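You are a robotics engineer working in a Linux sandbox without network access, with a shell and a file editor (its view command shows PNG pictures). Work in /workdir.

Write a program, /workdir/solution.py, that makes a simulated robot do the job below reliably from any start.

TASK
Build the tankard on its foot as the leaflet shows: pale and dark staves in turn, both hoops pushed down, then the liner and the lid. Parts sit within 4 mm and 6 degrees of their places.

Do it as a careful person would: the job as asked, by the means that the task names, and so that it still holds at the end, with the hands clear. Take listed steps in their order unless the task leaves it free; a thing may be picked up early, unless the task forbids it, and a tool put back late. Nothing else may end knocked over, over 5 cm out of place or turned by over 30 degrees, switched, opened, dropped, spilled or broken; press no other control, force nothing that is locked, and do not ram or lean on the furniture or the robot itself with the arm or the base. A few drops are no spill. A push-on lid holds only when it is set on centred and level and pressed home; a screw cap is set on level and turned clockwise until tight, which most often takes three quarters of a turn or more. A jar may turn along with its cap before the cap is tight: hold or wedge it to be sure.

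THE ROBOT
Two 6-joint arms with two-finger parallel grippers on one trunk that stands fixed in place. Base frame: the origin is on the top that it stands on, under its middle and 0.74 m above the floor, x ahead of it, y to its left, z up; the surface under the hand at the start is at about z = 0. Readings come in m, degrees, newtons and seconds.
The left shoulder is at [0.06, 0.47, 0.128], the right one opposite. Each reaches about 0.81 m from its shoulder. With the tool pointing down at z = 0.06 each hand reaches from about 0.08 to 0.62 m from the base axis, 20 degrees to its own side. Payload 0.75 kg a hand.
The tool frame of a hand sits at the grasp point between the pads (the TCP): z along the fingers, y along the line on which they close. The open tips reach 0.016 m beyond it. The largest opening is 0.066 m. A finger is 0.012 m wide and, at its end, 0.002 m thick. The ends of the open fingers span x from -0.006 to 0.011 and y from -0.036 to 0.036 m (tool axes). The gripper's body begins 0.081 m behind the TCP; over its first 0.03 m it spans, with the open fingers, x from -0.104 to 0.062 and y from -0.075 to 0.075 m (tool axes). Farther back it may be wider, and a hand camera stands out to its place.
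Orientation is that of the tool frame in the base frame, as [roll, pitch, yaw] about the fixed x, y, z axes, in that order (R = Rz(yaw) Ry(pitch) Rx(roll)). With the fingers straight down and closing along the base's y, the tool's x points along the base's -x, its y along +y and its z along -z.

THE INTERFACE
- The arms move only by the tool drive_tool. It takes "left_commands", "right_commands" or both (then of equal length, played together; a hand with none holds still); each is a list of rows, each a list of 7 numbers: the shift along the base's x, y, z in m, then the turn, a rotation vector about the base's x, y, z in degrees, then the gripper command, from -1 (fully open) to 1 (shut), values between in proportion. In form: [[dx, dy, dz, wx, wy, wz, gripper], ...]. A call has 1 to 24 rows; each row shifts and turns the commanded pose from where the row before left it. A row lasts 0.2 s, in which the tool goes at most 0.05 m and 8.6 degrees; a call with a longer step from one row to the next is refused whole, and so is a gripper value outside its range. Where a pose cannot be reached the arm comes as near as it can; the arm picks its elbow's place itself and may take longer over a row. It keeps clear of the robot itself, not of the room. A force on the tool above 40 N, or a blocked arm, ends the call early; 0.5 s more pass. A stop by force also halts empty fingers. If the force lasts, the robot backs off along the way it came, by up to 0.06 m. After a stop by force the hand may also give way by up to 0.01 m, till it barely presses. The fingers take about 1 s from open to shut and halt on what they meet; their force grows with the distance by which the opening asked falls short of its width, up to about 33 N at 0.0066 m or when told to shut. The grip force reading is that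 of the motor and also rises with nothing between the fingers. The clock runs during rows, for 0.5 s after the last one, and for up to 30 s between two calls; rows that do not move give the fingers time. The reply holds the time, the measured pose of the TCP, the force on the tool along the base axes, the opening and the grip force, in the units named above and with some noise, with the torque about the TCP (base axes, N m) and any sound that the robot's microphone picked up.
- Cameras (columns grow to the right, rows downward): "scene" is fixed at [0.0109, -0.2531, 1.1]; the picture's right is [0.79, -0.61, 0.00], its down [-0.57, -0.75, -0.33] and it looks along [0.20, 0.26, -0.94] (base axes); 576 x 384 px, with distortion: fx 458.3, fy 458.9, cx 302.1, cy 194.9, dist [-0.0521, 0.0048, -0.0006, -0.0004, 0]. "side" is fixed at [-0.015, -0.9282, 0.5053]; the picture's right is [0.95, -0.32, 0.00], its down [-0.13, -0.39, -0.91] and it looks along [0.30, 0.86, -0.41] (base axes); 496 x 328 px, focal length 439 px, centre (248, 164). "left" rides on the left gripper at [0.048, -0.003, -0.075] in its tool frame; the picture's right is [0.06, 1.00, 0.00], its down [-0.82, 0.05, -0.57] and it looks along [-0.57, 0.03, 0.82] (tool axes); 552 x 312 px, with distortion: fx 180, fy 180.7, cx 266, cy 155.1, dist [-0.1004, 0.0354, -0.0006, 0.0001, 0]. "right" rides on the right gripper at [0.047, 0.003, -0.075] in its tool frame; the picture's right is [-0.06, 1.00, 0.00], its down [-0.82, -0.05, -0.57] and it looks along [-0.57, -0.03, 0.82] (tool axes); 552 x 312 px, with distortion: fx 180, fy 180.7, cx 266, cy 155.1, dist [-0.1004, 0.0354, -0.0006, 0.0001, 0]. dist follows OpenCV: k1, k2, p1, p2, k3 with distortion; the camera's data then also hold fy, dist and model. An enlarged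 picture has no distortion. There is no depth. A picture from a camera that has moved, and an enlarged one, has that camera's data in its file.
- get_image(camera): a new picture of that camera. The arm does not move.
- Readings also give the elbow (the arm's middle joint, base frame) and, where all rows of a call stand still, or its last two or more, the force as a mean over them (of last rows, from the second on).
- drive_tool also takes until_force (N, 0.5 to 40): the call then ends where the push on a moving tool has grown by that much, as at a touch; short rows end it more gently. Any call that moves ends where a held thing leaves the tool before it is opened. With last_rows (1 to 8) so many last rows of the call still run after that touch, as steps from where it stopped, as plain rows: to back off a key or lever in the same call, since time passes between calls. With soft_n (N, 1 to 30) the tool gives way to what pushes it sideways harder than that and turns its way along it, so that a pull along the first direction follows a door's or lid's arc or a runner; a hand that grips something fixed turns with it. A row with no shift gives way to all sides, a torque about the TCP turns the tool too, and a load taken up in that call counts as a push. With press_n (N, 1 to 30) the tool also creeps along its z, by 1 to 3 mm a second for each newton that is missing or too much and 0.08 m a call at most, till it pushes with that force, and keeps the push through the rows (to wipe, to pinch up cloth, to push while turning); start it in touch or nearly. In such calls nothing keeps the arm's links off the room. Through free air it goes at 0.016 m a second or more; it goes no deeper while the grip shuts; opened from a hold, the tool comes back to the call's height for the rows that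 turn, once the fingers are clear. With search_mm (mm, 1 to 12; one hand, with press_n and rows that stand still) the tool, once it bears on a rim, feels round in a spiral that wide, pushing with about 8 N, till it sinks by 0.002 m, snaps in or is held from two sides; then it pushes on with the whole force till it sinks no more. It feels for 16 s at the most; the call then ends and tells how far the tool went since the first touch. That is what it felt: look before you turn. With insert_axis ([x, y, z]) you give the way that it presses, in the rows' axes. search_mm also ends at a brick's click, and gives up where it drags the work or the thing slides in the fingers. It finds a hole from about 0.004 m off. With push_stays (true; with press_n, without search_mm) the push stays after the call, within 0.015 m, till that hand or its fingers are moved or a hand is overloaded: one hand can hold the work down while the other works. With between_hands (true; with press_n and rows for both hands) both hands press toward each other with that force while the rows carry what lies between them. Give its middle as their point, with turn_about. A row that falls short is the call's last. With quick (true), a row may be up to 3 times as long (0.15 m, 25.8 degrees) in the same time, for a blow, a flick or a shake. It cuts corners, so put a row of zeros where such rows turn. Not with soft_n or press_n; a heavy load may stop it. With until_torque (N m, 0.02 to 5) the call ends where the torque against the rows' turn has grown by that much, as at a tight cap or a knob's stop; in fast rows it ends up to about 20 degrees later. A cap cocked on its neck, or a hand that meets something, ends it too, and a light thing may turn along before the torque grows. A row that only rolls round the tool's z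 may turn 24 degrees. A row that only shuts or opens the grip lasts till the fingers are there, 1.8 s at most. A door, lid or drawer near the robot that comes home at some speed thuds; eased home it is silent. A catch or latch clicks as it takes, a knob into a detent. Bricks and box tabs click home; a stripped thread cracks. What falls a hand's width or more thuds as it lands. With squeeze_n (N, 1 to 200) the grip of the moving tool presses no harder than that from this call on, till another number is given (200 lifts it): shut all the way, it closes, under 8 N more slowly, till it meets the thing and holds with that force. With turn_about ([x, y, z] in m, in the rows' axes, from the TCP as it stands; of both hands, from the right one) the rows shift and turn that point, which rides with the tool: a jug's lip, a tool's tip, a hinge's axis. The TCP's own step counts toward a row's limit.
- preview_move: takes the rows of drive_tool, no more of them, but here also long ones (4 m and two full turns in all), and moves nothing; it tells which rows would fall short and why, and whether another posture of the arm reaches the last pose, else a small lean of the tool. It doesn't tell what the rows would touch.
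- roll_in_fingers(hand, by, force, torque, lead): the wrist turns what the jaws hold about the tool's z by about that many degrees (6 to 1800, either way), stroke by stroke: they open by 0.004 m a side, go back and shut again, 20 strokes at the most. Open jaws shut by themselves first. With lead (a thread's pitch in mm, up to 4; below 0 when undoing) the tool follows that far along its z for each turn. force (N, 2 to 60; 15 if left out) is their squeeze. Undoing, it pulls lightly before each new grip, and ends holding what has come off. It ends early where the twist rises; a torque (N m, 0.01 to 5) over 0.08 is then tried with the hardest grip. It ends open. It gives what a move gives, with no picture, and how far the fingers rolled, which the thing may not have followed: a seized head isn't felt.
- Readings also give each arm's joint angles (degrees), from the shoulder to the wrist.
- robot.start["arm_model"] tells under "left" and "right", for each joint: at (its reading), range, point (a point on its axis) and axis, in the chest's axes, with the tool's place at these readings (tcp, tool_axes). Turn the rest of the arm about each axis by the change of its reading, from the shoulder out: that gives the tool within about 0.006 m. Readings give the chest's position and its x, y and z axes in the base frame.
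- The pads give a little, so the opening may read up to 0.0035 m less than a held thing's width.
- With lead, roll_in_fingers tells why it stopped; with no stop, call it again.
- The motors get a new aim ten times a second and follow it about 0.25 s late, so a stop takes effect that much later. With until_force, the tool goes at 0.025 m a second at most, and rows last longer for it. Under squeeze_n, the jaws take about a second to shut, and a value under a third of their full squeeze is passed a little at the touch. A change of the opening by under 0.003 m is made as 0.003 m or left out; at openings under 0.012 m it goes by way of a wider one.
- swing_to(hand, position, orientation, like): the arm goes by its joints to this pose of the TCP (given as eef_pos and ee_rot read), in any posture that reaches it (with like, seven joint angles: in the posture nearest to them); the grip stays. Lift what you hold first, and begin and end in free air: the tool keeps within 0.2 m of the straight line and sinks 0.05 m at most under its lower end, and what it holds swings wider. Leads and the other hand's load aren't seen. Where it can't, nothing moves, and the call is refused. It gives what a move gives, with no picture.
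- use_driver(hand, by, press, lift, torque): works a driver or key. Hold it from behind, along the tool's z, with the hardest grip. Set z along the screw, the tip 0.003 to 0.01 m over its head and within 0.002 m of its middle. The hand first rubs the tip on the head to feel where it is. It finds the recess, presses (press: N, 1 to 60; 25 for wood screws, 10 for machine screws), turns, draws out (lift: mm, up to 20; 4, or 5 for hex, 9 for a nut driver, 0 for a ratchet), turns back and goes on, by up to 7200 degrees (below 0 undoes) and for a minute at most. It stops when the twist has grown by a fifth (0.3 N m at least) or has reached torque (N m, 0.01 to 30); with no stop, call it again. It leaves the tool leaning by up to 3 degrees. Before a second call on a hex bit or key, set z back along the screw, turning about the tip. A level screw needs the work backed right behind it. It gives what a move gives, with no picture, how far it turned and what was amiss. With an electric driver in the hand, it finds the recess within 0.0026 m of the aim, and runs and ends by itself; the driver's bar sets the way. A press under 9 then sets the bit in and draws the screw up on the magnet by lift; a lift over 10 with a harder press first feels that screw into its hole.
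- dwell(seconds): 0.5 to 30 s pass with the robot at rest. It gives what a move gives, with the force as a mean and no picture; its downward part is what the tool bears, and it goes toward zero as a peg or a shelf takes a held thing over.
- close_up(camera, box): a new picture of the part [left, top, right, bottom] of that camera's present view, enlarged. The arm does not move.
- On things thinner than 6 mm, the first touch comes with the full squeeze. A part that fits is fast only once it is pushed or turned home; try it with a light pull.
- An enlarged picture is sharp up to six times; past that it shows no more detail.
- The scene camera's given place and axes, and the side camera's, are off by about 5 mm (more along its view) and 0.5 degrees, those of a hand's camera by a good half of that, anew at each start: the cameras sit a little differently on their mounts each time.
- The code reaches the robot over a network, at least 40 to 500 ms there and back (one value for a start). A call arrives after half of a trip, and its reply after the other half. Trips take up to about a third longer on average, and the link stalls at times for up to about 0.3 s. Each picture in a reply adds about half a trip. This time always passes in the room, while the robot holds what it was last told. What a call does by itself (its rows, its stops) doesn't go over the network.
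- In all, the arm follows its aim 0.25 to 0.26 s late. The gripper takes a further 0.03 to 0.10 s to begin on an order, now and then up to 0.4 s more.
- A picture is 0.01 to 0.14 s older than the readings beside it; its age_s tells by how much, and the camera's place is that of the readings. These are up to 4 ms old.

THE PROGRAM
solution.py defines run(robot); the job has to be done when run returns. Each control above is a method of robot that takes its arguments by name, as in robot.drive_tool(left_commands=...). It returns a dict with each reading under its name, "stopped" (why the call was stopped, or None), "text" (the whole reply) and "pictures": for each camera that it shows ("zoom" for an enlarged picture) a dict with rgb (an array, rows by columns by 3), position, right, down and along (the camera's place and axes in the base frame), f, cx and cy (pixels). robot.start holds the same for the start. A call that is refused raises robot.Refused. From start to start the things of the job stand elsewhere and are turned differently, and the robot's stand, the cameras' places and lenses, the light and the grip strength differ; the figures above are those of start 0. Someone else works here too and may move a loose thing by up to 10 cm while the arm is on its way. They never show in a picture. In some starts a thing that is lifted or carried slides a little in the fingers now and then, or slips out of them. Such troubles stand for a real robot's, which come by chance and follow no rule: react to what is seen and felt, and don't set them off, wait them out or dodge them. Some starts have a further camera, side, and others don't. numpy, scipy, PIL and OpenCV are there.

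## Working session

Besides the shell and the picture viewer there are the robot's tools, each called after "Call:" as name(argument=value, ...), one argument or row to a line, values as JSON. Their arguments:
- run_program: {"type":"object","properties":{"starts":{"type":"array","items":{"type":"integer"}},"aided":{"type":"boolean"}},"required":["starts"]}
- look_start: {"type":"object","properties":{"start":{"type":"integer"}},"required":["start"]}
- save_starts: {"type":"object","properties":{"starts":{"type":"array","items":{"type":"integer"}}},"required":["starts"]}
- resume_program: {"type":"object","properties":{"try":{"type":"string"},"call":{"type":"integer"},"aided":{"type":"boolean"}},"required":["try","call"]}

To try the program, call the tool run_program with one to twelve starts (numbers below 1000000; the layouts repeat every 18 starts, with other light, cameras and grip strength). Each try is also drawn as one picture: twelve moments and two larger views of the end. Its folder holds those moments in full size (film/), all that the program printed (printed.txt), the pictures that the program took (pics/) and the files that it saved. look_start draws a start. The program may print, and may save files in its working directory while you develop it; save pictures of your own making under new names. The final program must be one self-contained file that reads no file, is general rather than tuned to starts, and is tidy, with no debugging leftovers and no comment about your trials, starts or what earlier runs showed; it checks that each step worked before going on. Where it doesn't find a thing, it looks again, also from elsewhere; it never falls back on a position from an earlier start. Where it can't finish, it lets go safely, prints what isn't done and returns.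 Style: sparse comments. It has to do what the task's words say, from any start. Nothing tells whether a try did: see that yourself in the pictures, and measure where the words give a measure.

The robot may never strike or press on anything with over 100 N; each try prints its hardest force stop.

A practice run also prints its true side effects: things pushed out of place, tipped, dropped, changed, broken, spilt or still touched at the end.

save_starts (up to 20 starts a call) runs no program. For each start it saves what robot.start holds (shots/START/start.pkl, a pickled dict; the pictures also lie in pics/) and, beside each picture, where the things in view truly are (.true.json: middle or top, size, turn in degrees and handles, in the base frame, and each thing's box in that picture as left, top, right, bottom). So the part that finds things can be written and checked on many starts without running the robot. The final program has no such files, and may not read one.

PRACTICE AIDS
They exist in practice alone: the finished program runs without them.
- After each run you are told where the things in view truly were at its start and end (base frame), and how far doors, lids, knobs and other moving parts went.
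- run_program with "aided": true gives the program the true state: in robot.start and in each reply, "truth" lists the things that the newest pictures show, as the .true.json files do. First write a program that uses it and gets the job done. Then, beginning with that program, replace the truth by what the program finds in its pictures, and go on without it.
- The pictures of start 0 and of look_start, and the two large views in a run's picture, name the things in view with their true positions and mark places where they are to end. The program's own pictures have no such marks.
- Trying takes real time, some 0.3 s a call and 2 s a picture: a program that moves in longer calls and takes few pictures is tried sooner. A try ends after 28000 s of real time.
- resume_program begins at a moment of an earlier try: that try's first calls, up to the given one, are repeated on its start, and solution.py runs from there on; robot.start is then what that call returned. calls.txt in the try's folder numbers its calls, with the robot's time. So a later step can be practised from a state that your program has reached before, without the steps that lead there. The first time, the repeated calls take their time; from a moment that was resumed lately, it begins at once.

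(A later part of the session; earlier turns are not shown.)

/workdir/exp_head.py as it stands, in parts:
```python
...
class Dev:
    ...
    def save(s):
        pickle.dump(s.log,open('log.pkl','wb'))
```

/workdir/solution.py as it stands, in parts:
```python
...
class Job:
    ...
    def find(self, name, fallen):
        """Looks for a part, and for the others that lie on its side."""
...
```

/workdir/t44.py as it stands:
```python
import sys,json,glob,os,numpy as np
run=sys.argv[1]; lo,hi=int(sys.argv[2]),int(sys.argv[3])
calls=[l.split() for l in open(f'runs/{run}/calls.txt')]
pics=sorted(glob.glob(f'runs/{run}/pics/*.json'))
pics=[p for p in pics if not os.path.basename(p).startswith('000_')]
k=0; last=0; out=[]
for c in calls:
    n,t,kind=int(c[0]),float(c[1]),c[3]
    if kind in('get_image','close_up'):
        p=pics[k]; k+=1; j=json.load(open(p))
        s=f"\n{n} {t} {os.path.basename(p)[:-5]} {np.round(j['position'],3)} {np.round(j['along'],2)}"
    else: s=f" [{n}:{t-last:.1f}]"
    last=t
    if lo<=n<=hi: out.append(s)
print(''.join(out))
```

View /tmp/c318.png

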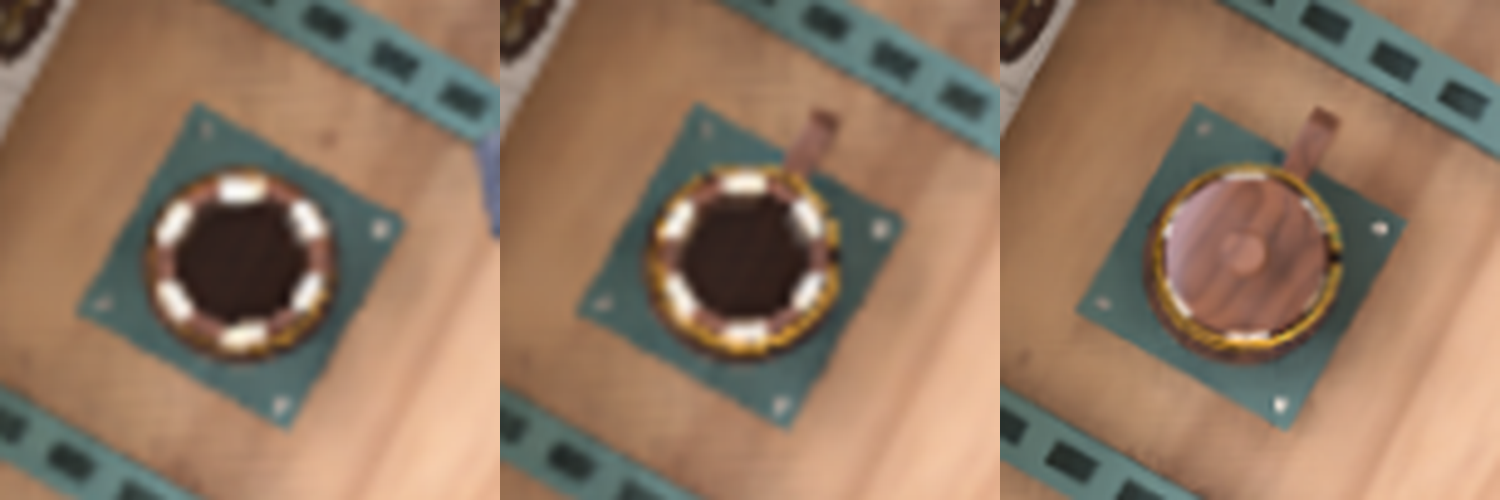

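```bash
cd /workdir; grep -n "    def take" -A32 solution.py; grep -n "    def grip" -A32 solution.py;  grep -n "    def lift" -A14 solution.py; grep -n "    def check_staves" -A22 solution.py; grep -n "    def find(" -A45 solution.py; python3 - <<'E'
import re,glob
for d in sorted(glob.glob('/workdir/runs/04[67]_start*')):
    k=''.join({'drive_tool':'d','get_image':'I','close_up':'Z'}.get(l.split()[3],'?') for l in open(d+'/calls.txt'))
    i=k.find('dIdIZZ')
    print(d[-3:],[(m.start()+1,k[m.start()-22:m.start()]) for m in re.finditer('IddIZZ',k)])
E
```

```text
1651:    def take(self, arm, name, source, grasp, opening, width, **options):
1652-        """Looks again from close by, as the part may have been moved, and grips it."""
1653-        shape, loose = PARTS[name].shape, self.bench.loose
1654-        self.hover(arm, source @ grasp, opening)
1655-        loose[name] = T = self.see_loose(arm, name, [source], True, 0.5)
1656-        if T is None:
1657-            del loose[name]
1658-        if T is None or norm(apply(T, shape.points) - apply(source, shape.points), axis=1).max() > 0.02:
1659-            raise Lost(f"the {name} has been moved")
1660-        del loose[name]
1661-        self.grip(arm, shape, T, grasp, width, **options)
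1662-
1663-    def stand_up(self, name):
1664-        """Sets the lying liner on its end, or else lays it down where it can be taken for that."""
1665-        self.find("lid", False)
1666-        T = self.bench.loose[name]
1667-        ground, plans = self.bench.ground(0.008, [T]), []
1668-        for arm, (cost, grasp) in itertools.product(self.arms.values(), FLANK_GRASPS):
1669-            here = self.strain(arm, [clear_of(T @ grasp), raised(T @ grasp, 0.034), T @ grasp], ground, OPEN)
1670-            spots = [pose([x, y * arm.sign, 0]) for x in (-0.16, -0.08, 0, 0.08) for y in (0.24, 0.31)] if here < np.inf else []
1671-            rests = [(100 * abs(spot[0, 3]), spot @ S) for spot in spots for S in ROUND[::2]]
1672-            rests += [(500, spot @ ROUND[12] @ LINER_LYING) for spot in spots[4:]]
1673-            rests = [(more, rest @ grasp) for more, rest in rests if ground.depth(apply(rest, BARREL) + UP * 0.02).max() < 0.001]
1674-            there, last = self.easiest(arm, rests, ground, OPEN, (0.034, 0))
1675-            plans.append((cost + here + there, arm, grasp, last))
1676-        cost, arm, grasp, last = min(plans, key=lambda plan: plan[0])
1677-        if cost == np.inf:
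1678-            raise Trouble(f"the {name} cannot be stood up")
1679-        self.take(arm, name, T, grasp, OPEN, 0.064)
1680-        arm.lift()
1681-        rest = last @ inv(grasp)
1682-        self.travel(arm, raised(rest, 0.034) @ inv(arm.held))
1683-        arm.go(raised(rest, -0.002) @ inv(arm.held), step=0.005, gently=True, rest=2)
1416:    def grip(self, arm, shape, source, grasp, width, **options):
1417-        T = source @ grasp
1418-        back = way_out(T)
1419-        arm.go(moved(T, back * 0.009), step=0.015)
1420-        if arm.settle(T, TIPS, 0, back * 0.007, 0.001) > 0.005:
1421-            arm.go(clear_of(arm.tool()), step=0.012, gently=True)
1422-            raise Lost("the hand did not get to it")
1423-        if abs(apply(arm.tool(), TIPS)[2] - apply(T, TIPS)[2]) > 0.002:
1424-            arm.sink(TIPS, apply(T, TIPS)[2])
1425-        opening = arm.width
1426-        arm.set_grip(0, wait=4, **options)
1427-        if not 0.4 * width < arm.width < width + 0.004:
1428-            self.let_go(arm, opening)
1429-            raise Lost("the fingers missed it")
1430-        arm.load, arm.source, arm.gripped = shape, source, arm.width
1431-        arm.held = arm.sits = inv(arm.tool()) @ source
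1432-
1433-    def enter(self, arm, mouth, point, wait, back, depth, tolerance, watcher=None, hidden=False):
1434-        """Brings the load from its pose wait into an opening at mouth, till its point is some depth down.
1435-
1436-        A load that is hidden there is checked by the readings alone.
1437-        """
1438-        level, above = apply(mouth, point)[2], 0.01 if watcher else 0.008
1439-        at_rest = self.measure(arm, watcher)
1440-
1441-        def measure():
1442-            change = np.nan_to_num(self.measure(arm, watcher) - at_rest)
1443-            return unit(change) * max(norm(change) - 0.001, 0)
1444-
1445-        def inside(sway):
1446-            T = arm.tool() @ arm.held
1447-            miss = apply(T, point) - apply(mouth, point) - sway
1448-            return -miss[2] - (0.04 * lean(T) if watcher else 0) > depth and norm(miss[:2]) < 0.005
1052:    def lift(self):
1053-        self.go(raised(self.tool(), 0.034), step=0.01, gently=True)
1054-
1055-    def tools_at(self, Q):
1056-        """The tool's poses for many joint readings at once."""
1057-        Q = Q + self.offsets(self.q, self.state)
1058-        base = Rotation.from_euler("z", Q[:, :1])
1059-        upper = base * Rotation.from_euler("y", Q[:, 1:2] + self.crook)
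1060-        fore = base * Rotation.from_euler("y", Q[:, 1:2] + Q[:, 2:3])
1061-        M = np.tile(np.eye(4), (len(Q), 1, 1))
1062-        M[:, :3, :3] = (fore * Rotation.from_euler("ZYZ", Q[:, 3:])).as_matrix()
1063-        M[:, :3, 3] = self.shoulder + upper.apply(UP * self.upper) + fore.apply(UP * self.fore) + M[:, :3, 2] * self.hand
1064-        return twist(self.state[15:]) @ inv(self.jig) @ M
1065-
1066-    def route(self, goal, points, ground):
1385:    def check_staves(self):
1386-        for _ in self.two_looks():
1387-            self.bench.sway = self.see_mouth([(arm, None) for arm in self.arms.values()])
1388-            if np.isfinite(self.bench.sway).all():
1389-                return
1390-        raise Trouble("the staves do not stand")
1391-
1392-    def measure(self, arm, watcher):
1393-        """Measures where the hand is and how its load sits.
1394-
1395-        If the other hand watches, it sees the load from the side and tells how the tankard's mouth has swayed.
1396-        """
1397-        view = self.see_held(arm)
1398-        fixed = self.fix(arm, [view])
1399-        if not watcher:
1400-            return np.zeros(3)
1401-        T, tips = arm.tool() @ arm.held, inv(arm.held) @ pose(TIPS)
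1402-        spread = spread_of(0.004, 2, tips)
1403-        aside = watcher.zoom(apply(inv(watcher.camera()), np.vstack([apply(T, arm.load.points), self.bench.ring(0.11).points])), 8)
1404-        fits = [self.see(arm, arm.load, T, spread, view=view), self.see(watcher, arm.load, T, spread, view=aside)]
1405-        fits[0].doubt += spread_of(0.0007 if fixed else 0.002, 0.2 if fixed else 0.6, tips)
1406-        step = fuse([fit for fit in fits if fit.share > 0.55], spread)
1407-        arm.held = arm.held @ step
1622:    def find(self, name, fallen):
1623-        """Looks for a part, and for the others that lie on its side."""
1624-        for rounds, side in enumerate(np.array([1, -1, 1]) * PARTS[name].side):
1625-            arm = self.arms[side]
1626-            if name in self.bench.loose:
1627-                return
1628-            arm.set_grip(OPEN)
1629-            for k, _ in enumerate(self.tour(arm, SEARCH_VIEWS)):
1630-                self.scan(arm, name if fallen or rounds else None)
1631-                missing = [n for n in PARTS if PARTS[n].side == side and n not in (*self.bench.loose, *self.bench.fitted)]
1632-                if name in self.bench.loose and (not missing or k > 3):
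1633-                    return
1634-        raise Trouble(f"the {name} was not found")
1635-
1636-    def plan_part(self, name):
1637-        """The arm, the part's pose as the grasp meets it, the grasp, and the part's pose at its place."""
1638-        part, T = PARTS[name], self.bench.loose[name]
1639-        ground, plans = self.bench.ground(0.008, [T]), []
1640-        for arm, (cost, grasp) in itertools.product(self.arms.values(), part.grasps):
1641-            lifts = part.mouth - part.home[2, 3] + np.array([0.025, 0])
1642-            there, home = self.easiest(arm, [(0, part.home @ S @ grasp) for S in part.same], ground, part.opening, lifts)
1643-            if there < np.inf:
1644-                here, source = self.easiest(arm, [(0, T @ S @ grasp) for S in part.same], ground, part.opening, (0.04, 0))
1645-                plans.append((cost + here + there + 20 * (arm.sign != part.side), arm, source @ inv(grasp), grasp, home @ inv(grasp)))
1646-        cost, *plan = min(plans, key=lambda plan: plan[0], default=(np.inf,))
1647-        if cost == np.inf:
1648-            raise Trouble(f"the {name} cannot be taken as it lies")
1649-        return plan
1650-
1651-    def take(self, arm, name, source, grasp, opening, width, **options):
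1652-        """Looks again from close by, as the part may have been moved, and grips it."""
1653-        shape, loose = PARTS[name].shape, self.bench.loose
1654-        self.hover(arm, source @ grasp, opening)
1655-        loose[name] = T = self.see_loose(arm, name, [source], True, 0.5)
1656-        if T is None:
1657-            del loose[name]
1658-        if T is None or norm(apply(T, shape.points) - apply(source, shape.points), axis=1).max() > 0.02:
1659-            raise Lost(f"the {name} has been moved")
1660-        del loose[name]
1661-        self.grip(arm, shape, T, grasp, width, **options)
1662-
1663-    def stand_up(self, name):
1664-        """Sets the lying liner on its end, or else lays it down where it can be taken for that."""
1665-        self.find("lid", False)
1666-        T = self.bench.loose[name]
1667-        ground, plans = self.bench.ground(0.008, [T]), []
300 []
301 [(423, 'ZZdddIZZddZddddddddddd')]
302 []
303 []
304 []
305 []
306 []
307 []
308 []
309 []
310 []
311 []
312 []
313 []
314 []
315 [(538, 'ZdIZZZZdddZddddddddddd'), (673, 'IdIZZdIdIZZdddZddddddd')]
316 []
317 []
318 [(447, 'IdIdIZZdddIZZZZZddZZdd')]
319 [(389, 'dIZZdddIZZZZZddZdddddd'), (495, 'dddIZZddZddddddddddddd')]
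320 []
321 []
322 []
323 []
```

```bash
cd /workdir; python3 t44.py 046_start301 403 445; echo; echo ----315; python3 t44.py 047_start315 515 540;  echo; python3 t44.py 047_start315 660 695; echo; echo ----318; python3 t44.py 047_start318 436 465; echo; echo ---319;  python3 t44.py 047_start319 374 412; echo; python3 t44.py 047_start319 474 520
```

```text
 [403:2.0] [404:2.8] [405:4.7]
406 709.9 456_right [ 0.237 -0.39   0.385] [ 0.02  0.58 -0.81]
407 710.6 457_zoom [ 0.237 -0.39   0.385] [ 0.02  0.58 -0.81]
408 711.2 458_zoom [ 0.237 -0.39   0.385] [ 0.02  0.58 -0.81] [409:1.7] [410:4.2]
411 717.4 461_zoom [ 0.234 -0.375  0.114] [ 0.81  0.1  -0.57] [412:2.0] [413:1.8] [414:3.2] [415:4.9] [416:1.3] [417:2.8] [418:3.7] [419:2.8] [420:1.7] [421:2.8] [422:1.0]
423 745.6 474_left [0.103 0.142 0.221] [ 0.73 -0.58 -0.37] [424:5.7] [425:1.8]
426 753.3 477_right [ 0.09  -0.145  0.228] [ 0.73  0.58 -0.35]
427 753.7 478_zoom [0.102 0.141 0.222] [ 0.73 -0.58 -0.37]
428 755.0 479_zoom [ 0.09  -0.145  0.228] [ 0.73  0.58 -0.35] [429:2.0] [430:2.8] [431:4.7]
432 764.8 483_right [ 0.238 -0.39   0.385] [ 0.02  0.58 -0.81]
433 765.5 484_zoom [ 0.238 -0.39   0.385] [ 0.02  0.58 -0.81] [434:1.8] [435:3.8]
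436 771.4 488_zoom [ 0.429 -0.373  0.185] [-0.35  0.12 -0.93] [437:1.8] [438:1.8] [439:1.7] [440:2.0] [441:2.0]
442 781.0 494_zoom [ 0.435 -0.372  0.181] [-0.38  0.11 -0.92] [443:6.6] [444:1.1] [445:2.8]

----315

515 888.4 570_zoom [ 0.333 -0.385  0.385] [ 0.05  0.54 -0.84]
516 889.1 571_zoom [ 0.333 -0.385  0.385] [ 0.05  0.54 -0.84] [517:2.3]
518 891.7 573_right [ 0.336 -0.301  0.382] [ 0.06  0.62 -0.78]
519 892.5 574_zoom [ 0.336 -0.301  0.382] [ 0.06  0.62 -0.78]
520 893.5 575_zoom [ 0.336 -0.301  0.382] [ 0.06  0.62 -0.78]
521 894.1 576_zoom [ 0.336 -0.301  0.382] [ 0.06  0.62 -0.78]
522 895.1 577_zoom [ 0.336 -0.301  0.383] [ 0.06  0.62 -0.78] [523:1.8] [524:5.7] [525:1.8]
526 904.7 581_zoom [ 0.084 -0.142  0.182] [ 0.21 -0.34 -0.92] [527:1.8] [528:1.9] [529:1.8] [530:2.0] [531:1.9] [532:2.2] [533:1.7] [534:2.0] [535:2.5] [536:2.8] [537:1.1]
538 926.7 594_left [0.211 0.142 0.218] [ 0.74 -0.55 -0.38] [539:4.4] [540:1.8]


660 1105.6 719_zoom [0.212 0.149 0.219] [ 0.74 -0.56 -0.37]
661 1107.3 720_zoom [ 0.189 -0.135  0.236] [ 0.73  0.6  -0.32] [662:3.5] [663:2.8] [664:2.6]
665 1116.5 724_zoom [0.362 0.279 0.212] [ 0.79 -0.41 -0.45] [666:1.8] [667:1.9] [668:2.2] [669:2.0] [670:2.8] [671:2.7] [672:1.8]
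673 1132.1 733_left [0.213 0.147 0.226] [ 0.75 -0.55 -0.36] [674:3.0] [675:1.1]
676 1136.5 736_right [ 0.189 -0.134  0.233] [ 0.74  0.6  -0.32]
677 1137.2 737_zoom [0.212 0.148 0.227] [ 0.75 -0.55 -0.36]
678 1138.1 738_zoom [ 0.189 -0.134  0.233] [ 0.74  0.6  -0.32] [679:2.2] [680:2.9] [681:4.6]
682 1148.1 742_left [0.344 0.408 0.39 ] [ 0.01 -0.62 -0.78]
683 1148.7 743_zoom [0.344 0.408 0.391] [ 0.01 -0.62 -0.78]
684 1149.4 744_zoom [0.344 0.408 0.391] [ 0.01 -0.63 -0.78]
685 1150.1 745_zoom [0.343 0.408 0.391] [ 0.01 -0.63 -0.78]
686 1151.0 746_zoom [0.343 0.408 0.392] [ 0.01 -0.63 -0.78]
687 1152.0 747_zoom [0.343 0.408 0.392] [ 0.01 -0.63 -0.78] [688:2.6] [689:3.4]
690 1158.3 750_zoom [0.378 0.292 0.22 ] [ 0.8  -0.42 -0.42] [691:2.2] [692:1.8] [693:2.4] [694:1.6] [695:2.0]

----318

436 799.7 489_zoom [0.332 0.409 0.388] [ 0.07 -0.61 -0.79]
437 800.6 490_zoom [0.333 0.409 0.389] [ 0.07 -0.61 -0.79]
438 801.6 491_zoom [0.332 0.409 0.389] [ 0.07 -0.61 -0.79]
439 802.4 492_zoom [0.332 0.409 0.389] [ 0.07 -0.61 -0.79]
440 803.1 493_zoom [0.332 0.409 0.39 ] [ 0.07 -0.61 -0.79] [441:2.3] [442:3.7]
443 809.5 497_zoom [0.369 0.258 0.132] [ 0.54 -0.27 -0.8 ]
444 810.2 498_zoom [0.369 0.258 0.132] [ 0.54 -0.27 -0.8 ] [445:3.2] [446:1.4]
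447 815.2 501_left [0.206 0.14  0.218] [ 0.76 -0.55 -0.35] [448:3.1] [449:1.1]
450 819.8 504_right [ 0.19  -0.139  0.227] [ 0.73  0.6  -0.31]
451 820.3 505_zoom [0.205 0.14  0.218] [ 0.76 -0.55 -0.35]
452 821.7 506_zoom [ 0.19  -0.139  0.227] [ 0.73  0.6  -0.31] [453:2.1] [454:2.8] [455:4.7]
456 831.6 510_left [0.33  0.407 0.39 ] [ 0.08 -0.61 -0.79]
457 832.5 511_zoom [0.33  0.407 0.391] [ 0.08 -0.61 -0.79]
458 833.5 512_zoom [0.33  0.407 0.391] [ 0.08 -0.61 -0.79]
459 834.5 513_zoom [0.33  0.407 0.391] [ 0.08 -0.61 -0.79]
460 835.2 514_zoom [0.33  0.407 0.392] [ 0.08 -0.61 -0.79]
461 836.0 515_zoom [0.33  0.408 0.392] [ 0.08 -0.61 -0.79] [462:2.6] [463:3.4]
464 842.4 518_zoom [0.31  0.316 0.135] [ 0.53 -0.25 -0.81] [465:1.7]

---319

374 608.5 421_left [0.234 0.409 0.387] [ 0.01 -0.62 -0.79]
375 609.0 422_zoom [0.234 0.409 0.388] [ 0.01 -0.62 -0.79]
376 609.6 423_zoom [0.234 0.41  0.388] [ 0.01 -0.62 -0.78]
377 610.2 424_zoom [0.234 0.41  0.388] [ 0.01 -0.62 -0.78]
378 610.6 425_zoom [0.234 0.41  0.388] [ 0.01 -0.62 -0.78]
379 611.2 426_zoom [0.233 0.41  0.388] [ 0.01 -0.62 -0.78] [380:2.1] [381:3.6]
382 617.0 429_zoom [0.089 0.3   0.134] [ 0.4  -0.43 -0.81] [383:1.5] [384:1.6] [385:1.8] [386:2.1] [387:2.5] [388:2.0]
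389 628.6 436_left [0.106 0.143 0.221] [ 0.73 -0.58 -0.36] [390:2.8] [391:0.8]
392 632.3 439_right [ 0.087 -0.141  0.229] [ 0.73  0.59 -0.35]
393 632.5 440_zoom [0.106 0.143 0.221] [ 0.73 -0.58 -0.36]
394 633.6 441_zoom [ 0.087 -0.141  0.229] [ 0.73  0.59 -0.35] [395:1.7] [396:2.6] [397:4.9]
398 642.9 446_left [0.236 0.407 0.387] [ 0.   -0.62 -0.78]
399 643.4 447_zoom [0.236 0.407 0.388] [ 0.   -0.63 -0.78]
400 644.1 448_zoom [0.236 0.407 0.388] [ 0.   -0.63 -0.78]
401 644.7 449_zoom [0.235 0.407 0.388] [ 0.01 -0.63 -0.78]
402 645.2 450_zoom [0.235 0.407 0.388] [ 0.01 -0.63 -0.78] [403:2.5] [404:3.6]
405 651.4 453_zoom [0.092 0.297 0.138] [ 0.41 -0.44 -0.8 ] [406:1.9] [407:1.6] [408:2.0] [409:1.8] [410:1.8]
411 660.7 459_zoom [0.087 0.295 0.134] [ 0.44 -0.42 -0.79] [412:5.6]

 [474:2.6] [475:4.7]
476 748.1 527_right [ 0.237 -0.389  0.385] [ 0.01  0.58 -0.81]
477 748.7 528_zoom [ 0.237 -0.389  0.386] [ 0.01  0.58 -0.81]
478 749.1 529_zoom [ 0.237 -0.389  0.386] [ 0.01  0.58 -0.81] [479:1.7] [480:4.3]
481 755.2 532_zoom [ 0.234 -0.372  0.117] [ 0.81  0.11 -0.58] [482:1.7] [483:1.7] [484:2.0] [485:2.0] [486:3.0] [487:4.6] [488:1.3] [489:2.6] [490:3.6] [491:1.6] [492:1.6] [493:2.7] [494:0.8]
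495 784.5 546_left [0.106 0.145 0.22 ] [ 0.73 -0.58 -0.37] [496:5.7] [497:1.9]
498 792.2 550_right [ 0.088 -0.146  0.23 ] [ 0.72  0.6  -0.35]
499 792.4 551_zoom [0.106 0.144 0.221] [ 0.73 -0.58 -0.36]
500 793.4 552_zoom [ 0.088 -0.146  0.23 ] [ 0.72  0.6  -0.35] [501:1.8] [502:2.6] [503:4.6]
504 802.5 556_right [ 0.238 -0.39   0.386] [ 0.01  0.58 -0.81]
505 803.0 557_zoom [ 0.238 -0.39   0.386] [ 0.01  0.58 -0.81] [506:1.6] [507:3.6]
508 808.3 560_zoom [ 0.426 -0.372  0.188] [-0.34  0.12 -0.93] [509:1.5] [510:1.6] [511:2.1] [512:1.2] [513:1.8] [514:1.8]
515 818.4 567_zoom [ 0.432 -0.371  0.183] [-0.36  0.12 -0.92] [516:6.3] [517:0.8] [518:2.6] [519:0.9]
520 829.0 572_left [0.104 0.145 0.22 ] [ 0.73 -0.58 -0.37]
```

```bash
cd /workdir; python3 t44.py 047_start315 536 590 | grep -v "^$" | cut -c1-160; python3 - <<'E'
from PIL import Image, ImageDraw
import glob
items=[('047_start319','429_zoom'),('047_start319','453_zoom'),('047_start319','459_zoom'),
('047_start315','724_zoom'),('047_start315','750_zoom'),('047_start315','581_zoom'),
('047_start318','497_zoom'),('047_start318','498_zoom'),('047_start318','518_zoom'),
('046_start301','461_zoom'),('046_start301','488_zoom'),('047_start319','532_zoom')]
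o=Image.new('RGB',(552*3,315*4))
for k,(r,p) in enumerate(items):
    i=Image.open(f'runs/{r}/pics/{p}.png').convert('RGB').resize((552,315)); ImageDraw.Draw(i).text((5,5),r[-3:]+' '+p,fill=(0,255,255))
    o.paste(i,(552*(k%3),315*(k//3)))
o.save('/tmp/re.png')
E
```

```text
 [536:2.8] [537:1.1]
538 926.7 594_left [0.211 0.142 0.218] [ 0.74 -0.55 -0.38] [539:4.4] [540:1.8]
541 933.3 597_right [ 0.189 -0.134  0.234] [ 0.74  0.59 -0.33]
542 933.9 598_zoom [0.212 0.141 0.218] [ 0.74 -0.55 -0.37]
543 935.2 599_zoom [ 0.189 -0.134  0.234] [ 0.74  0.59 -0.33] [544:2.1] [545:2.8] [546:4.7]
547 945.1 603_right [ 0.338 -0.38   0.391] [ 0.03  0.53 -0.85]
548 945.9 604_zoom [ 0.338 -0.38   0.391] [ 0.03  0.53 -0.85]
549 946.5 605_zoom [ 0.338 -0.38   0.391] [ 0.04  0.53 -0.85]
550 947.4 606_zoom [ 0.337 -0.38   0.392] [ 0.04  0.53 -0.85]
551 948.3 607_zoom [ 0.337 -0.38   0.392] [ 0.04  0.53 -0.85]
552 949.2 608_zoom [ 0.337 -0.38   0.392] [ 0.04  0.53 -0.85]
553 949.9 609_zoom [ 0.337 -0.38   0.392] [ 0.04  0.53 -0.85]
554 950.6 610_zoom [ 0.337 -0.38   0.392] [ 0.04  0.53 -0.85]
555 951.2 611_zoom [ 0.337 -0.38   0.393] [ 0.04  0.53 -0.85] [556:2.5]
557 954.1 613_right [ 0.34  -0.299  0.385] [ 0.03  0.6  -0.8 ]
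558 954.9 614_zoom [ 0.34  -0.299  0.386] [ 0.03  0.6  -0.8 ]
559 955.5 615_zoom [ 0.34  -0.299  0.386] [ 0.03  0.61 -0.8 ]
560 956.5 616_zoom [ 0.34  -0.299  0.386] [ 0.03  0.61 -0.8 ]
561 957.4 618_zoom [ 0.34  -0.299  0.386] [ 0.04  0.61 -0.79]
562 958.4 619_zoom [ 0.34  -0.299  0.386] [ 0.04  0.61 -0.79]
563 959.0 620_zoom [ 0.34  -0.299  0.386] [ 0.04  0.61 -0.79]
564 960.0 621_zoom [ 0.34  -0.298  0.386] [ 0.04  0.61 -0.79]
565 960.6 622_zoom [ 0.34  -0.298  0.386] [ 0.04  0.61 -0.79] [566:3.2]
567 964.3 624_right [ 0.172 -0.206  0.388] [ 0.07  0.59 -0.81]
568 965.1 625_zoom [ 0.172 -0.206  0.388] [ 0.07  0.59 -0.81]
569 966.1 626_zoom [ 0.172 -0.206  0.388] [ 0.07  0.59 -0.81]
570 967.1 627_zoom [ 0.172 -0.206  0.388] [ 0.07  0.59 -0.81]
571 967.8 628_zoom [ 0.172 -0.206  0.388] [ 0.07  0.59 -0.81]
572 968.8 629_zoom [ 0.172 -0.206  0.388] [ 0.07  0.59 -0.81]
573 969.4 630_zoom [ 0.172 -0.206  0.388] [ 0.07  0.59 -0.81]
574 970.1 631_zoom [ 0.172 -0.206  0.388] [ 0.07  0.59 -0.81]
575 970.8 632_zoom [ 0.172 -0.206  0.388] [ 0.07  0.59 -0.81] [576:3.6]
577 974.7 634_right [ 0.415 -0.359  0.377] [ 0.36  0.51 -0.78]
578 975.5 635_zoom [ 0.415 -0.359  0.377] [ 0.36  0.51 -0.78]
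579 976.2 636_zoom [ 0.415 -0.359  0.377] [ 0.36  0.51 -0.78]
580 976.9 637_zoom [ 0.415 -0.359  0.377] [ 0.36  0.51 -0.78]
581 977.6 638_zoom [ 0.415 -0.359  0.377] [ 0.36  0.51 -0.78] [582:3.6]
583 981.6 640_right [ 0.208 -0.353  0.393] [-0.14  0.52 -0.84]
584 982.4 641_zoom [ 0.208 -0.353  0.393] [-0.14  0.52 -0.84] [585:1.8] [586:5.8] [587:2.0]
588 992.4 645_zoom [ 0.087 -0.142  0.19 ] [ 0.2  -0.32 -0.93] [589:1.9] [590:1.9]
```

View /tmp/re.png

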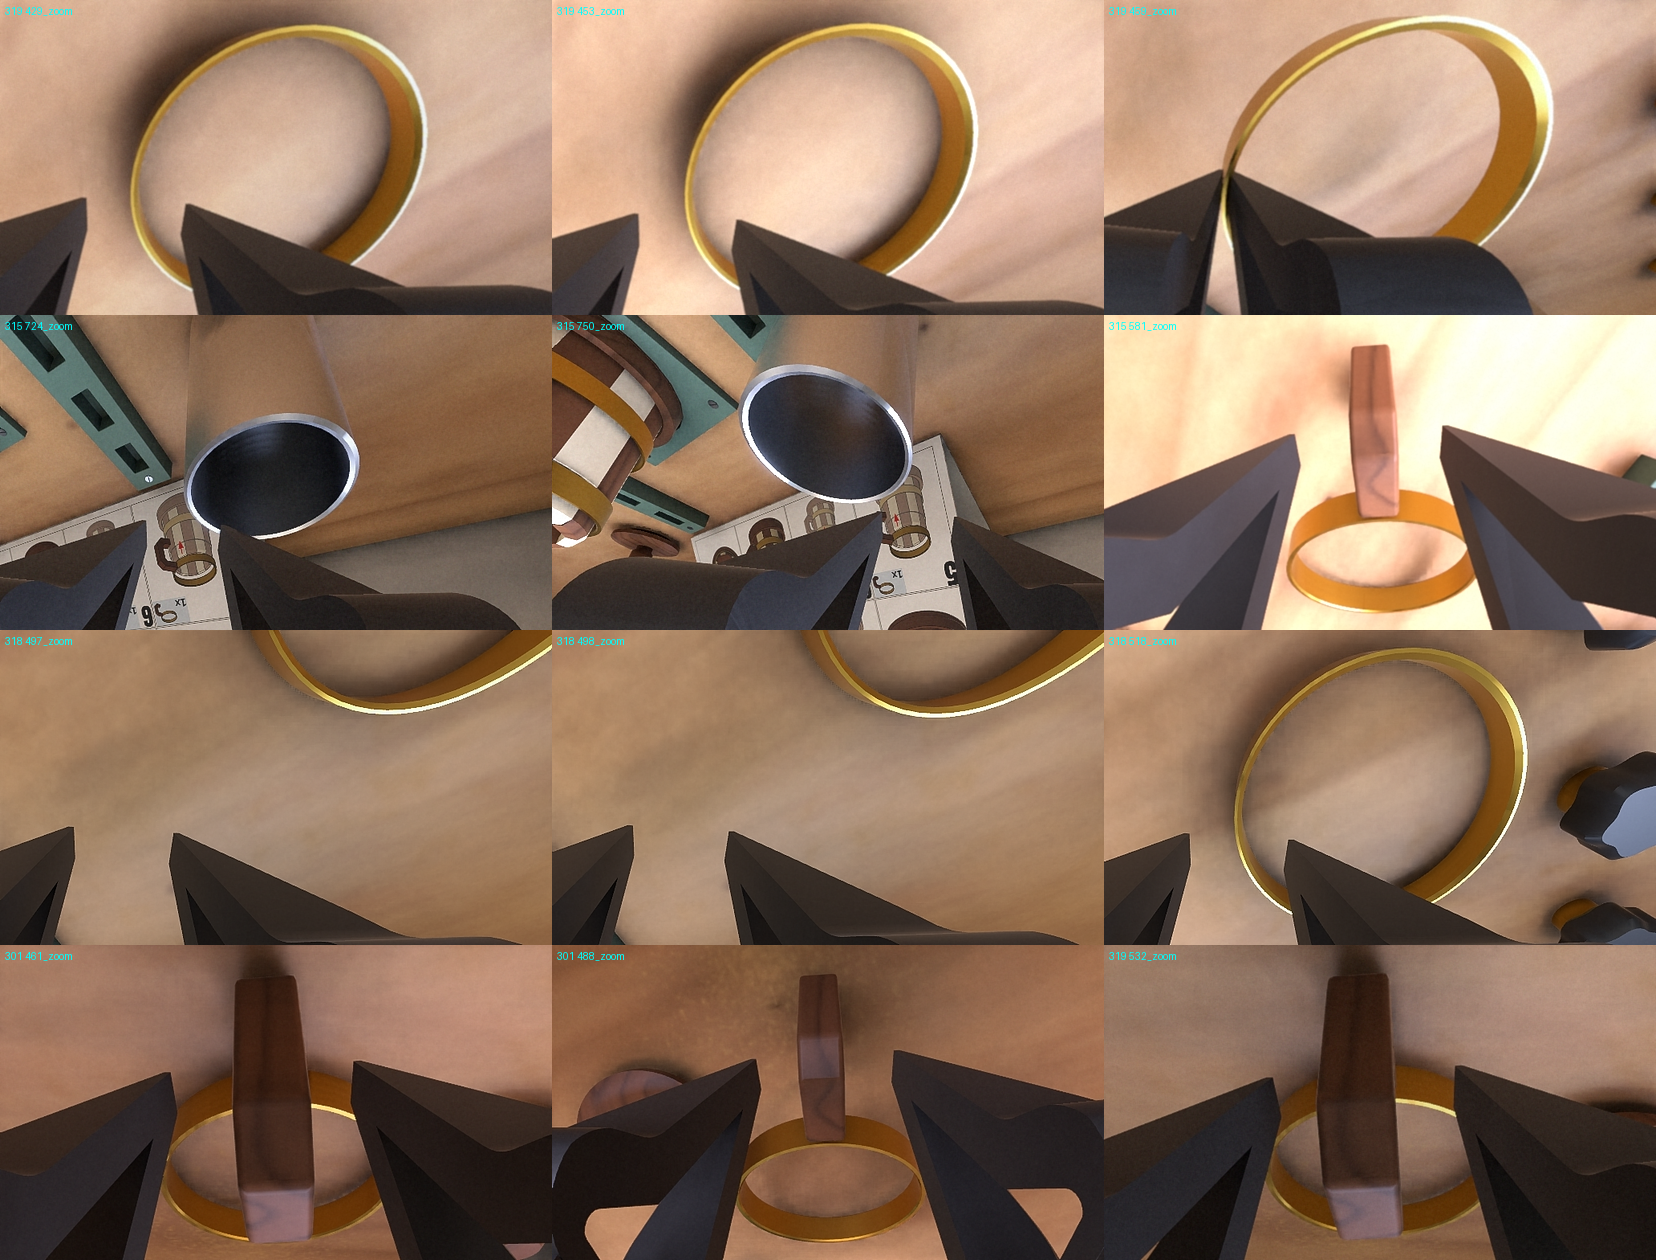

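```bash
cd /workdir
cat > solution.py <<'E'
def run(robot):
    s = robot.start
    print(s.get("stopped"))
    print(s["text"][:1100])
E
```

```text
(no output)
```

Call:
resume_program(
  try="047_start319",
  call=386,
)

```text
start 319: the program ran to its end; ended at 624 s after 0 calls; force stops 0; side effects: none; picture: runs/049_start319/film.png
truly, at the start (base frame, m): pale stave middle [0.163, 0.155, 0.067], turned -180.0 degrees; pale stave middle [0.208, 0.155, 0.067], turned -180.0 degrees; pale stave middle [0.253, 0.155, 0.067], turned -180.0 degrees; pale stave middle [0.298, 0.155, 0.067], turned -180.0 degrees; pale stave middle [0.343, 0.155, 0.067], turned -180.0 degrees; pale stave middle [0.388, 0.155, 0.067], turned -180.0 degrees; dark stave middle [0.162, -0.135, 0.067], turned 0.0 degrees; dark stave middle [0.207, -0.135, 0.067], turned 0.0 degrees; dark stave middle [0.252, -0.135, 0.067], turned 0.0 degrees; dark stave middle [0.297, -0.135, 0.067], turned 0.0 degrees; dark stave middle [0.342, -0.135, 0.067], turned 0.0 degrees; dark stave middle [0.387, -0.135, 0.067], turned 0.0 degrees; plain hoop middle [0.16, 0.298, 0.008], turned -144.0 degrees; handle hoop middle [0.367, -0.352, 0.036], turned -170.0 degrees; steel liner middle [0.335, 0.309, 0.064], turned -59.0 degrees; tankard lid middle [0.389, -0.257, 0.022], turned 164.0 degrees
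truly, at the end (base frame, m): pale stave middle [0.228, 0.009, 0.071], turned -89.0 degrees; pale stave middle [0.25, -0.026, 0.071], turned -29.0 degrees; pale stave middle [0.293, -0.024, 0.071], turned 31.0 degrees; pale stave middle [0.312, 0.012, 0.071], turned 91.0 degrees; pale stave middle [0.25, 0.047, 0.071], turned -150.0 degrees; pale stave middle [0.29, 0.047, 0.071], turned 151.0 degrees; dark stave middle [0.234, 0.031, 0.071], turned -120.0 degrees; dark stave middle [0.235, -0.012, 0.071], turned -59.0 degrees; dark stave middle [0.271, -0.031, 0.071], turned 1.0 degrees; dark stave middle [0.307, -0.009, 0.071], turned 61.0 degrees; dark stave middle [0.27, 0.052, 0.071], turned -180.0 degrees; dark stave middle [0.306, 0.032, 0.071], turned 121.0 degrees; plain hoop middle [0.161, 0.297, 0.008], turned -144.0 degrees; handle hoop middle [0.367, -0.352, 0.036], turned -170.0 degrees; steel liner middle [0.335, 0.309, 0.064], turned -59.0 degrees; tankard lid middle [0.389, -0.257, 0.022], turned 164.0 degrees
stopped in row 6 (left hand): the held thing left the tool; the commanded pose is now the measured one
t: 624.0
left_eef_pos: [0.1219, 0.2607, 0.0557]
left_ee_rot: [-177.3, 0.5, 136.0]
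left_contact_force: [-1.3, -1.6, 2.4]
left_moment: [0.23, 0.03, -0.01]
left_grip_width: 0.0
left_finger_force: 18.1
left_joint angles: [71.5, -16.8, 0.0, 143.0, 2.8, 52.2, 25.8]
left_elbow: [0.0511, 0.4982, 0.432]
right_eef_pos: [0.1682, -0.3234, 0.2217]
right_ee_rot: [179.2, -0.5, -177.7]
right_contact_force: [-0.1, -0.3, 1.7]
right_moment: [-0.03, 0.12, 0.02]
right_grip_width: 0.0659
right_finger_force: 0.1
right_joint angles: [52.5, -34.0, 0.0, 121.9, 1.0, 91.9, 50.2]
right_elbow: [-0.012, -0.564, 0.41]
left joints allow a turn about the tool's z of: [200.0, -150.0]
chest position: [0.0002, 0.0, 0.1281]
chest axes: [[1.0, 0.0, 0.0], [0.0, 1.0, 0.0], [0.0, 0.0, 1.0]]
stopped in row 6 (left hand): the held thing left the tool; the commanded pose is now the measured one
```

Call:
resume_program(
  try="047_start315",
  call=535,
)

```text
start 315: the program ran to its end; ended at 923 s after 0 calls; force stops 0; side effects: none; picture: runs/050_start315/film.png
truly, at the start (base frame, m): pale stave middle [0.263, 0.155, 0.067], turned -180.0 degrees; pale stave middle [0.308, 0.155, 0.067], turned -180.0 degrees; pale stave middle [0.353, 0.155, 0.067], turned -180.0 degrees; pale stave middle [0.398, 0.155, 0.067], turned -180.0 degrees; pale stave middle [0.443, 0.155, 0.067], turned -180.0 degrees; pale stave middle [0.488, 0.155, 0.067], turned -180.0 degrees; dark stave middle [0.262, -0.135, 0.067], turned 0.0 degrees; dark stave middle [0.307, -0.135, 0.067], turned 0.0 degrees; dark stave middle [0.352, -0.135, 0.067], turned 0.0 degrees; dark stave middle [0.397, -0.135, 0.067], turned 0.0 degrees; dark stave middle [0.442, -0.135, 0.067], turned 0.0 degrees; dark stave middle [0.487, -0.135, 0.067], turned 0.0 degrees; plain hoop middle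 [0.208, 0.011, 0.008], turned 24.0 degrees; handle hoop middle [0.117, -0.198, 0.016], turned 122.0 degrees; steel liner middle [0.454, 0.262, 0.064], turned -122.0 degrees; tankard lid middle [0.512, -0.269, 0.022], turned -26.0 degrees
truly, at the end (base frame, m): pale stave middle [0.329, 0.008, 0.071], turned -89.0 degrees; pale stave middle [0.351, -0.027, 0.071], turned -29.0 degrees; pale stave middle [0.391, -0.026, 0.071], turned 31.0 degrees; pale stave middle [0.412, 0.01, 0.071], turned 91.0 degrees; pale stave middle [0.351, 0.046, 0.071], turned -150.0 degrees; pale stave middle [0.392, 0.045, 0.071], turned 149.0 degrees; dark stave middle [0.335, 0.029, 0.071], turned -119.0 degrees; dark stave middle [0.335, -0.012, 0.071], turned -59.0 degrees; dark stave middle [0.371, -0.032, 0.071], turned 1.0 degrees; dark stave middle [0.371, 0.051, 0.071], turned 180.0 degrees; dark stave middle [0.406, -0.011, 0.071], turned 61.0 degrees; dark stave middle [0.406, 0.03, 0.071], turned 121.0 degrees; plain hoop middle [0.371, 0.009, 0.052], turned -20.0 degrees; handle hoop middle [0.117, -0.197, 0.016], turned 121.0 degrees; steel liner middle [0.454, 0.262, 0.064], turned -122.0 degrees; tankard lid middle [0.512, -0.269, 0.022], turned -26.0 degrees
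stopped in row 6 (right hand): the held thing left the tool; the commanded pose is now the measured one
t: 922.5
left_eef_pos: [0.2657, 0.3388, 0.222]
left_ee_rot: [-177.2, -1.6, -179.3]
left_contact_force: [3.3, -0.9, 3.2]
left_moment: [0.16, 0.27, -0.03]
left_grip_width: 0.066
left_finger_force: 0.0
left_joint angles: [29.9, -21.8, 0.0, 113.2, 3.3, 88.6, 30.5]
left_elbow: [0.011, 0.4978, 0.4291]
right_eef_pos: [0.1005, -0.1634, 0.0995]
right_ee_rot: [178.8, -11.8, 124.0]
right_contact_force: [-0.8, -3.6, -0.8]
right_moment: [0.04, 0.0, 0.0]
right_grip_width: 0.0
right_finger_force: 25.2
right_joint angles: [77.5, -9.2, 0.0, 126.8, 9.6, 53.7, 128.4]
right_elbow: [0.0621, -0.4601, 0.434]
right joints allow a turn about the tool's z of: [40.0, -300.0]
chest position: [-0.0001, 0.0, 0.128]
chest axes: [[1.0, 0.0, 0.0], [0.0, 1.0, 0.0], [0.0, 0.0, 1.0]]
stopped in row 6 (right hand): the held thing left the tool; the commanded pose is now the measured one
```

Call:
resume_program(
  try="047_start315",
  call=670,
)

```text
start 315: the program ran to its end; ended at 1127 s after 0 calls; force stops 0; side effects: tk liner is still touched; picture: runs/051_start315/film.png
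truly, at the start (base frame, m): pale stave middle [0.263, 0.155, 0.067], turned -180.0 degrees; pale stave middle [0.308, 0.155, 0.067], turned -180.0 degrees; pale stave middle [0.353, 0.155, 0.067], turned -180.0 degrees; pale stave middle [0.398, 0.155, 0.067], turned -180.0 degrees; pale stave middle [0.443, 0.155, 0.067], turned -180.0 degrees; pale stave middle [0.488, 0.155, 0.067], turned -180.0 degrees; dark stave middle [0.262, -0.135, 0.067], turned 0.0 degrees; dark stave middle [0.307, -0.135, 0.067], turned 0.0 degrees; dark stave middle [0.352, -0.135, 0.067], turned 0.0 degrees; dark stave middle [0.397, -0.135, 0.067], turned 0.0 degrees; dark stave middle [0.442, -0.135, 0.067], turned 0.0 degrees; dark stave middle [0.487, -0.135, 0.067], turned 0.0 degrees; plain hoop middle [0.208, 0.011, 0.008], turned 24.0 degrees; handle hoop middle [0.117, -0.198, 0.016], turned 122.0 degrees; steel liner middle [0.454, 0.262, 0.064], turned -122.0 degrees; tankard lid middle [0.512, -0.269, 0.022], turned -26.0 degrees
truly, at the end (base frame, m): pale stave middle [0.329, 0.008, 0.071], turned -89.0 degrees; pale stave middle [0.351, -0.027, 0.071], turned -29.0 degrees; pale stave middle [0.391, -0.026, 0.071], turned 31.0 degrees; pale stave middle [0.412, 0.01, 0.071], turned 91.0 degrees; pale stave middle [0.351, 0.046, 0.071], turned -150.0 degrees; pale stave middle [0.392, 0.045, 0.071], turned 149.0 degrees; dark stave middle [0.335, 0.029, 0.071], turned -119.0 degrees; dark stave middle [0.335, -0.012, 0.071], turned -59.0 degrees; dark stave middle [0.371, -0.032, 0.071], turned 1.0 degrees; dark stave middle [0.371, 0.051, 0.071], turned 180.0 degrees; dark stave middle [0.406, -0.011, 0.071], turned 61.0 degrees; dark stave middle [0.406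, 0.03, 0.071], turned 121.0 degrees; plain hoop middle [0.371, 0.009, 0.052], turned -20.0 degrees; handle hoop middle [0.116, -0.189, 0.016], turned 120.0 degrees; steel liner middle [0.455, 0.26, 0.094], turned -125.0 degrees; tankard lid middle [0.512, -0.269, 0.022], turned -26.0 degrees
None
t: 1127.3
left_eef_pos: [0.4383, 0.2378, 0.1564]
left_ee_rot: [-175.7, 28.0, 154.1]
left_contact_force: [1.7, -1.2, -9.7]
left_moment: [-0.14, -0.14, -0.01]
left_grip_width: 0.0037
left_finger_force: 33.0
left_joint angles: [30.6, 1.0, 0.0, 107.4, 3.1, 43.4, 1.8]
left_elbow: [0.116, 0.4368, 0.4271]
right_eef_pos: [0.269, -0.3253, 0.2162]
right_ee_rot: [-177.5, 1.4, -178.6]
right_contact_force: [3.7, 3.0, -0.5]
right_moment: [0.03, -0.16, 0.01]
right_grip_width: 0.066
right_finger_force: 0.2
right_joint angles: [36.9, -19.6, 0.0, 112.5, -2.8, 87.5, 35.6]
right_elbow: [0.0241, -0.4971, 0.431]
left joints allow a turn about the tool's z of: [170.0, -170.0]
chest position: [-0.0001, 0.0, 0.128]
chest axes: [[1.0, 0.0, 0.0], [0.0, 1.0, 0.0], [0.0, 0.0, 1.0]]
```

```bash
cd /workdir; cp final_046.py solution.py; grep -n "    def build_staves" -B95 -A32 solution.py
```

```text
1478-
1479-    # -- the staves
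1480-
1481-    def stave_way(self, angle):
1482-        """A stave comes in from outside and from the free side, where its wedge shape has room.
1483-
1484-        Gives those two directions, its pose at the groove's mouth and its pose before that.
1485-        """
1486-        slot = slot_place(angle)
1487-        free = [s for s in (1, -1) if (angle + 30 * s) % 360 not in self.bench.standing]
1488-        aside = slot[:3, 1] * sum(free)
1489-        away = slot[:3, 0] * (2, 1, 0.7)[len(free)] + aside
1490-        mouth = moved(slot, UP * (BOSS_TOP - GROOVE_FLOOR) + aside * 0.0008)
1491-        return away, aside, mouth, moved(mouth, UP * 0.022 + away * 0.01)
1492-
1493-    def stave_grasp(self, arm, source, angle, least):
1494-        """The cost and the grasp with which this arm takes a stave from source to a slot with the least reach to spare."""
1495-        slot, wait, choices = slot_place(angle), self.stave_way(angle)[-1], []
1496-        for side, tilt in itertools.product((1, -1), range(0, 31, 5)):
1497-            crowded = any(T is not source and a == (angle + 30 * side) % 360 for a, T in self.bench.standing.items())
1498-            grasp = pinch([0.0045, 0, STAVE_LENGTH - 0.013], 0.001, 90 * side, tilt)
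1499-            poses = (clear_of(source @ grasp), raised(source @ grasp, 0.034), wait @ grasp, slot @ grasp, clear_of(slot @ grasp))
1500-            spare = min(arm.joints_for(T)[1] for T in poses)
1501-            if spare > least:
1502-                choices.append((tilt + crowded * (tilt + 3) + 1500 * max(0.025 - spare, 0), grasp))
1503-        return min(choices, key=lambda choice: choice[0], default=None)
1504-
1505-    def plan_stave(self, angle):
1506-        """Which stave goes to a slot, and its legs as (arm, slot, grasp). Out of reach, it waits in a free slot."""
1507-        side = self.bench.pale * (1 if angle % 60 == 0 else -1)
1508-        arm, other = self.arms[side], self.arms[-side]
1509-        staves = [(12 * key[1], key, source) for key, source in self.bench.racked.items() if key[0] == side]
1510-        for least in (0.005, 0.002, -0.001):
1511-            plans = [(found[0] - far, key, [(arm, angle, found[1])])
1512-                     for far, key, source in staves if (found := self.stave_grasp(arm, source, angle, least))]
1513-            for via in set(ORDER) - set(self.bench.standing) - {angle} if not plans else ():
1514-                second = self.stave_grasp(other, slot_place(via), angle, least)
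1515-                near = sum((via + d) % 360 in self.bench.standing for d in (30, -30))
1516-                plans += [(first[0] + second[0] + 50 * near - far, key, [(arm, via, first[1]), (other, angle, second[1])])
1517-                          for far, key, source in staves if second and (first := self.stave_grasp(arm, source, via, least))]
1518-            if plans:
1519-                return min(plans, key=lambda plan: plan[0])[1:]
1520-        raise Trouble(f"no stave can be brought to the slot at {angle} degrees")
1521-
1522-    def pick_stave(self, arm, source, grasp, from_foot):
1523-        """Takes a stave from a rack or from the foot, which must not come along."""
1524-        def foot_seen():
1525-            return self.see(arm, self.bench.ring(0.02), np.eye(4), spread_of(0.0007, [0.3, 0.3, 1.5])).share if from_foot else 1
1526-
1527-        before = foot_seen()
1528-        self.grip(arm, STAVE, source, grasp, 0.009)
1529-        arm.lift()
1530-        if foot_seen() < 0.55 * before:
1531-            raise Trouble("a stave sticks in the foot")
1532-
1533-    def place_stave(self, arm, angle):
1534-        slot, (away, aside, mouth, wait) = slot_place(angle), self.stave_way(angle)
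1535-        behind = (angle + 30 * np.sign(inv(arm.held)[1, 0])) % 360 in self.bench.standing
1536-        self.travel(arm, wait @ inv(arm.held))
1537-        self.enter(arm, mouth, STAVE_FOOT, wait, (UP + away) * 0.004, 0.004, 0.0006, hidden=behind)
1538-        arm.go(moved(slot, -aside * 0.0004 - UP * 0.001) @ inv(arm.held), step=0.004, rest=2)
1539-        if (arm.tool() @ arm.held)[2, 3] > GROOVE_FLOOR + 0.0015:
1540-            arm.sink(apply(arm.held, STAVE_FOOT), GROOVE_FLOOR - 0.003)
1541-        self.let_go(arm, 0.024)
1542-
1543-    def stands(self, arm, angle):
1544-        """Whether a stave is seen in this slot, from here or else from above it."""
1545-        slot, spread = slot_place(angle), spread_of([0.0007, 0.0015, 0.001], 1.5)
1546-        if self.see(arm, STAVE, slot, spread).share > 0.45:
1547-            return True
1548-        arm.set_grip(OPEN)
1549-        return any(self.fix(arm) and self.see(arm, STAVE, slot, spread).share > 0.55 for _ in self.tour(arm, CALIBRATION_VIEWS))
1550-
1551-    def move_stave(self, arm, shelf, key, grasp, angle):
1552-        source = shelf[key]
1553-        for _ in range(5):
1554-            self.hover(arm, source @ grasp, 0.03)
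1555-            self.fix(arm)
1556-            del shelf[key]
1557-            taken = False
1558-            try:
1559-                self.pick_stave(arm, source, grasp, shelf is self.bench.standing)
1560-                taken = True
1561-                self.place_stave(arm, angle)
1562-            except Trouble:
1563-                if arm.load or not taken:
1564-                    self.put_back(arm)
1565-                    shelf[key] = source
1566-                    continue
1567-            if not self.stands(arm, angle):
1568-                break
1569-            self.bench.standing[angle] = slot_place(angle)
1570-            return
1571-        raise Trouble(f"no stave stands in the slot at {angle} degrees")
1572-
1573:    def build_staves(self):
1574-        for angle in ORDER:
1575-            key, legs = self.plan_stave(angle)
1576-            shelf = self.bench.racked
1577-            for arm, slot, grasp in legs:
1578-                self.move_stave(arm, shelf, key, grasp, slot)
1579-                shelf, key = self.bench.standing, slot
1580-        self.stand_back(arm)
1581-
1582-    # -- the loose parts
1583-
1584-    def see_loose(self, arm, name, guesses, fallen, least):
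1585-        """The pose of a part that rests near one of the guesses, if it is seen. One that has fallen may lean on something."""
1586-        part, but = PARTS[name], [self.bench.loose.get(name)]
1587-        for shifts, turns in (([0.005, 0.005, 0.002], [1.5, 1.5, 6]), (0.009, 10))[:1 + fallen]:
1588-            fits = [(self.see(arm, part.shape, T, spread_of(shifts, turns, pose(part.shape.middle, T[:3, :3].T)), but), T)
1589-                    for T in guesses]
1590-            fit, T = max(fits, key=lambda pair: pair[0].share)
1591-            if fit.share > least + 0.08 * (name == "handle hoop") and fit.count > 40:
1592-                return fit.pose @ pose(R=rz(heading(inv(fit.pose) @ T) * (part.same is ROUND)))
1593-        return None
1594-
1595-    def scan(self, arm, fallen):
1596-        """Looks from here for the parts whose places are not known; the one named may have fallen."""
1597-        view, bench = arm.look(), self.bench
1598-        for name in ("handle hoop", "plain hoop", "liner", "lid"):
1599-            if name in bench.loose or name in bench.fitted:
1600-                continue
1601-            part, ground = PARTS[name], bench.ground(0.02)
1602-
1603-            def free(P):
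1604-                return ((ground.near[..., -1][ground.cells(P)] < 0.021) & (norm(P, axis=-1) > 0.075) & (P[..., 0] > -0.36)
1605-                        & (norm((P - arm.camera()[:3, 3])[..., :2], axis=-1) < 0.4))
```

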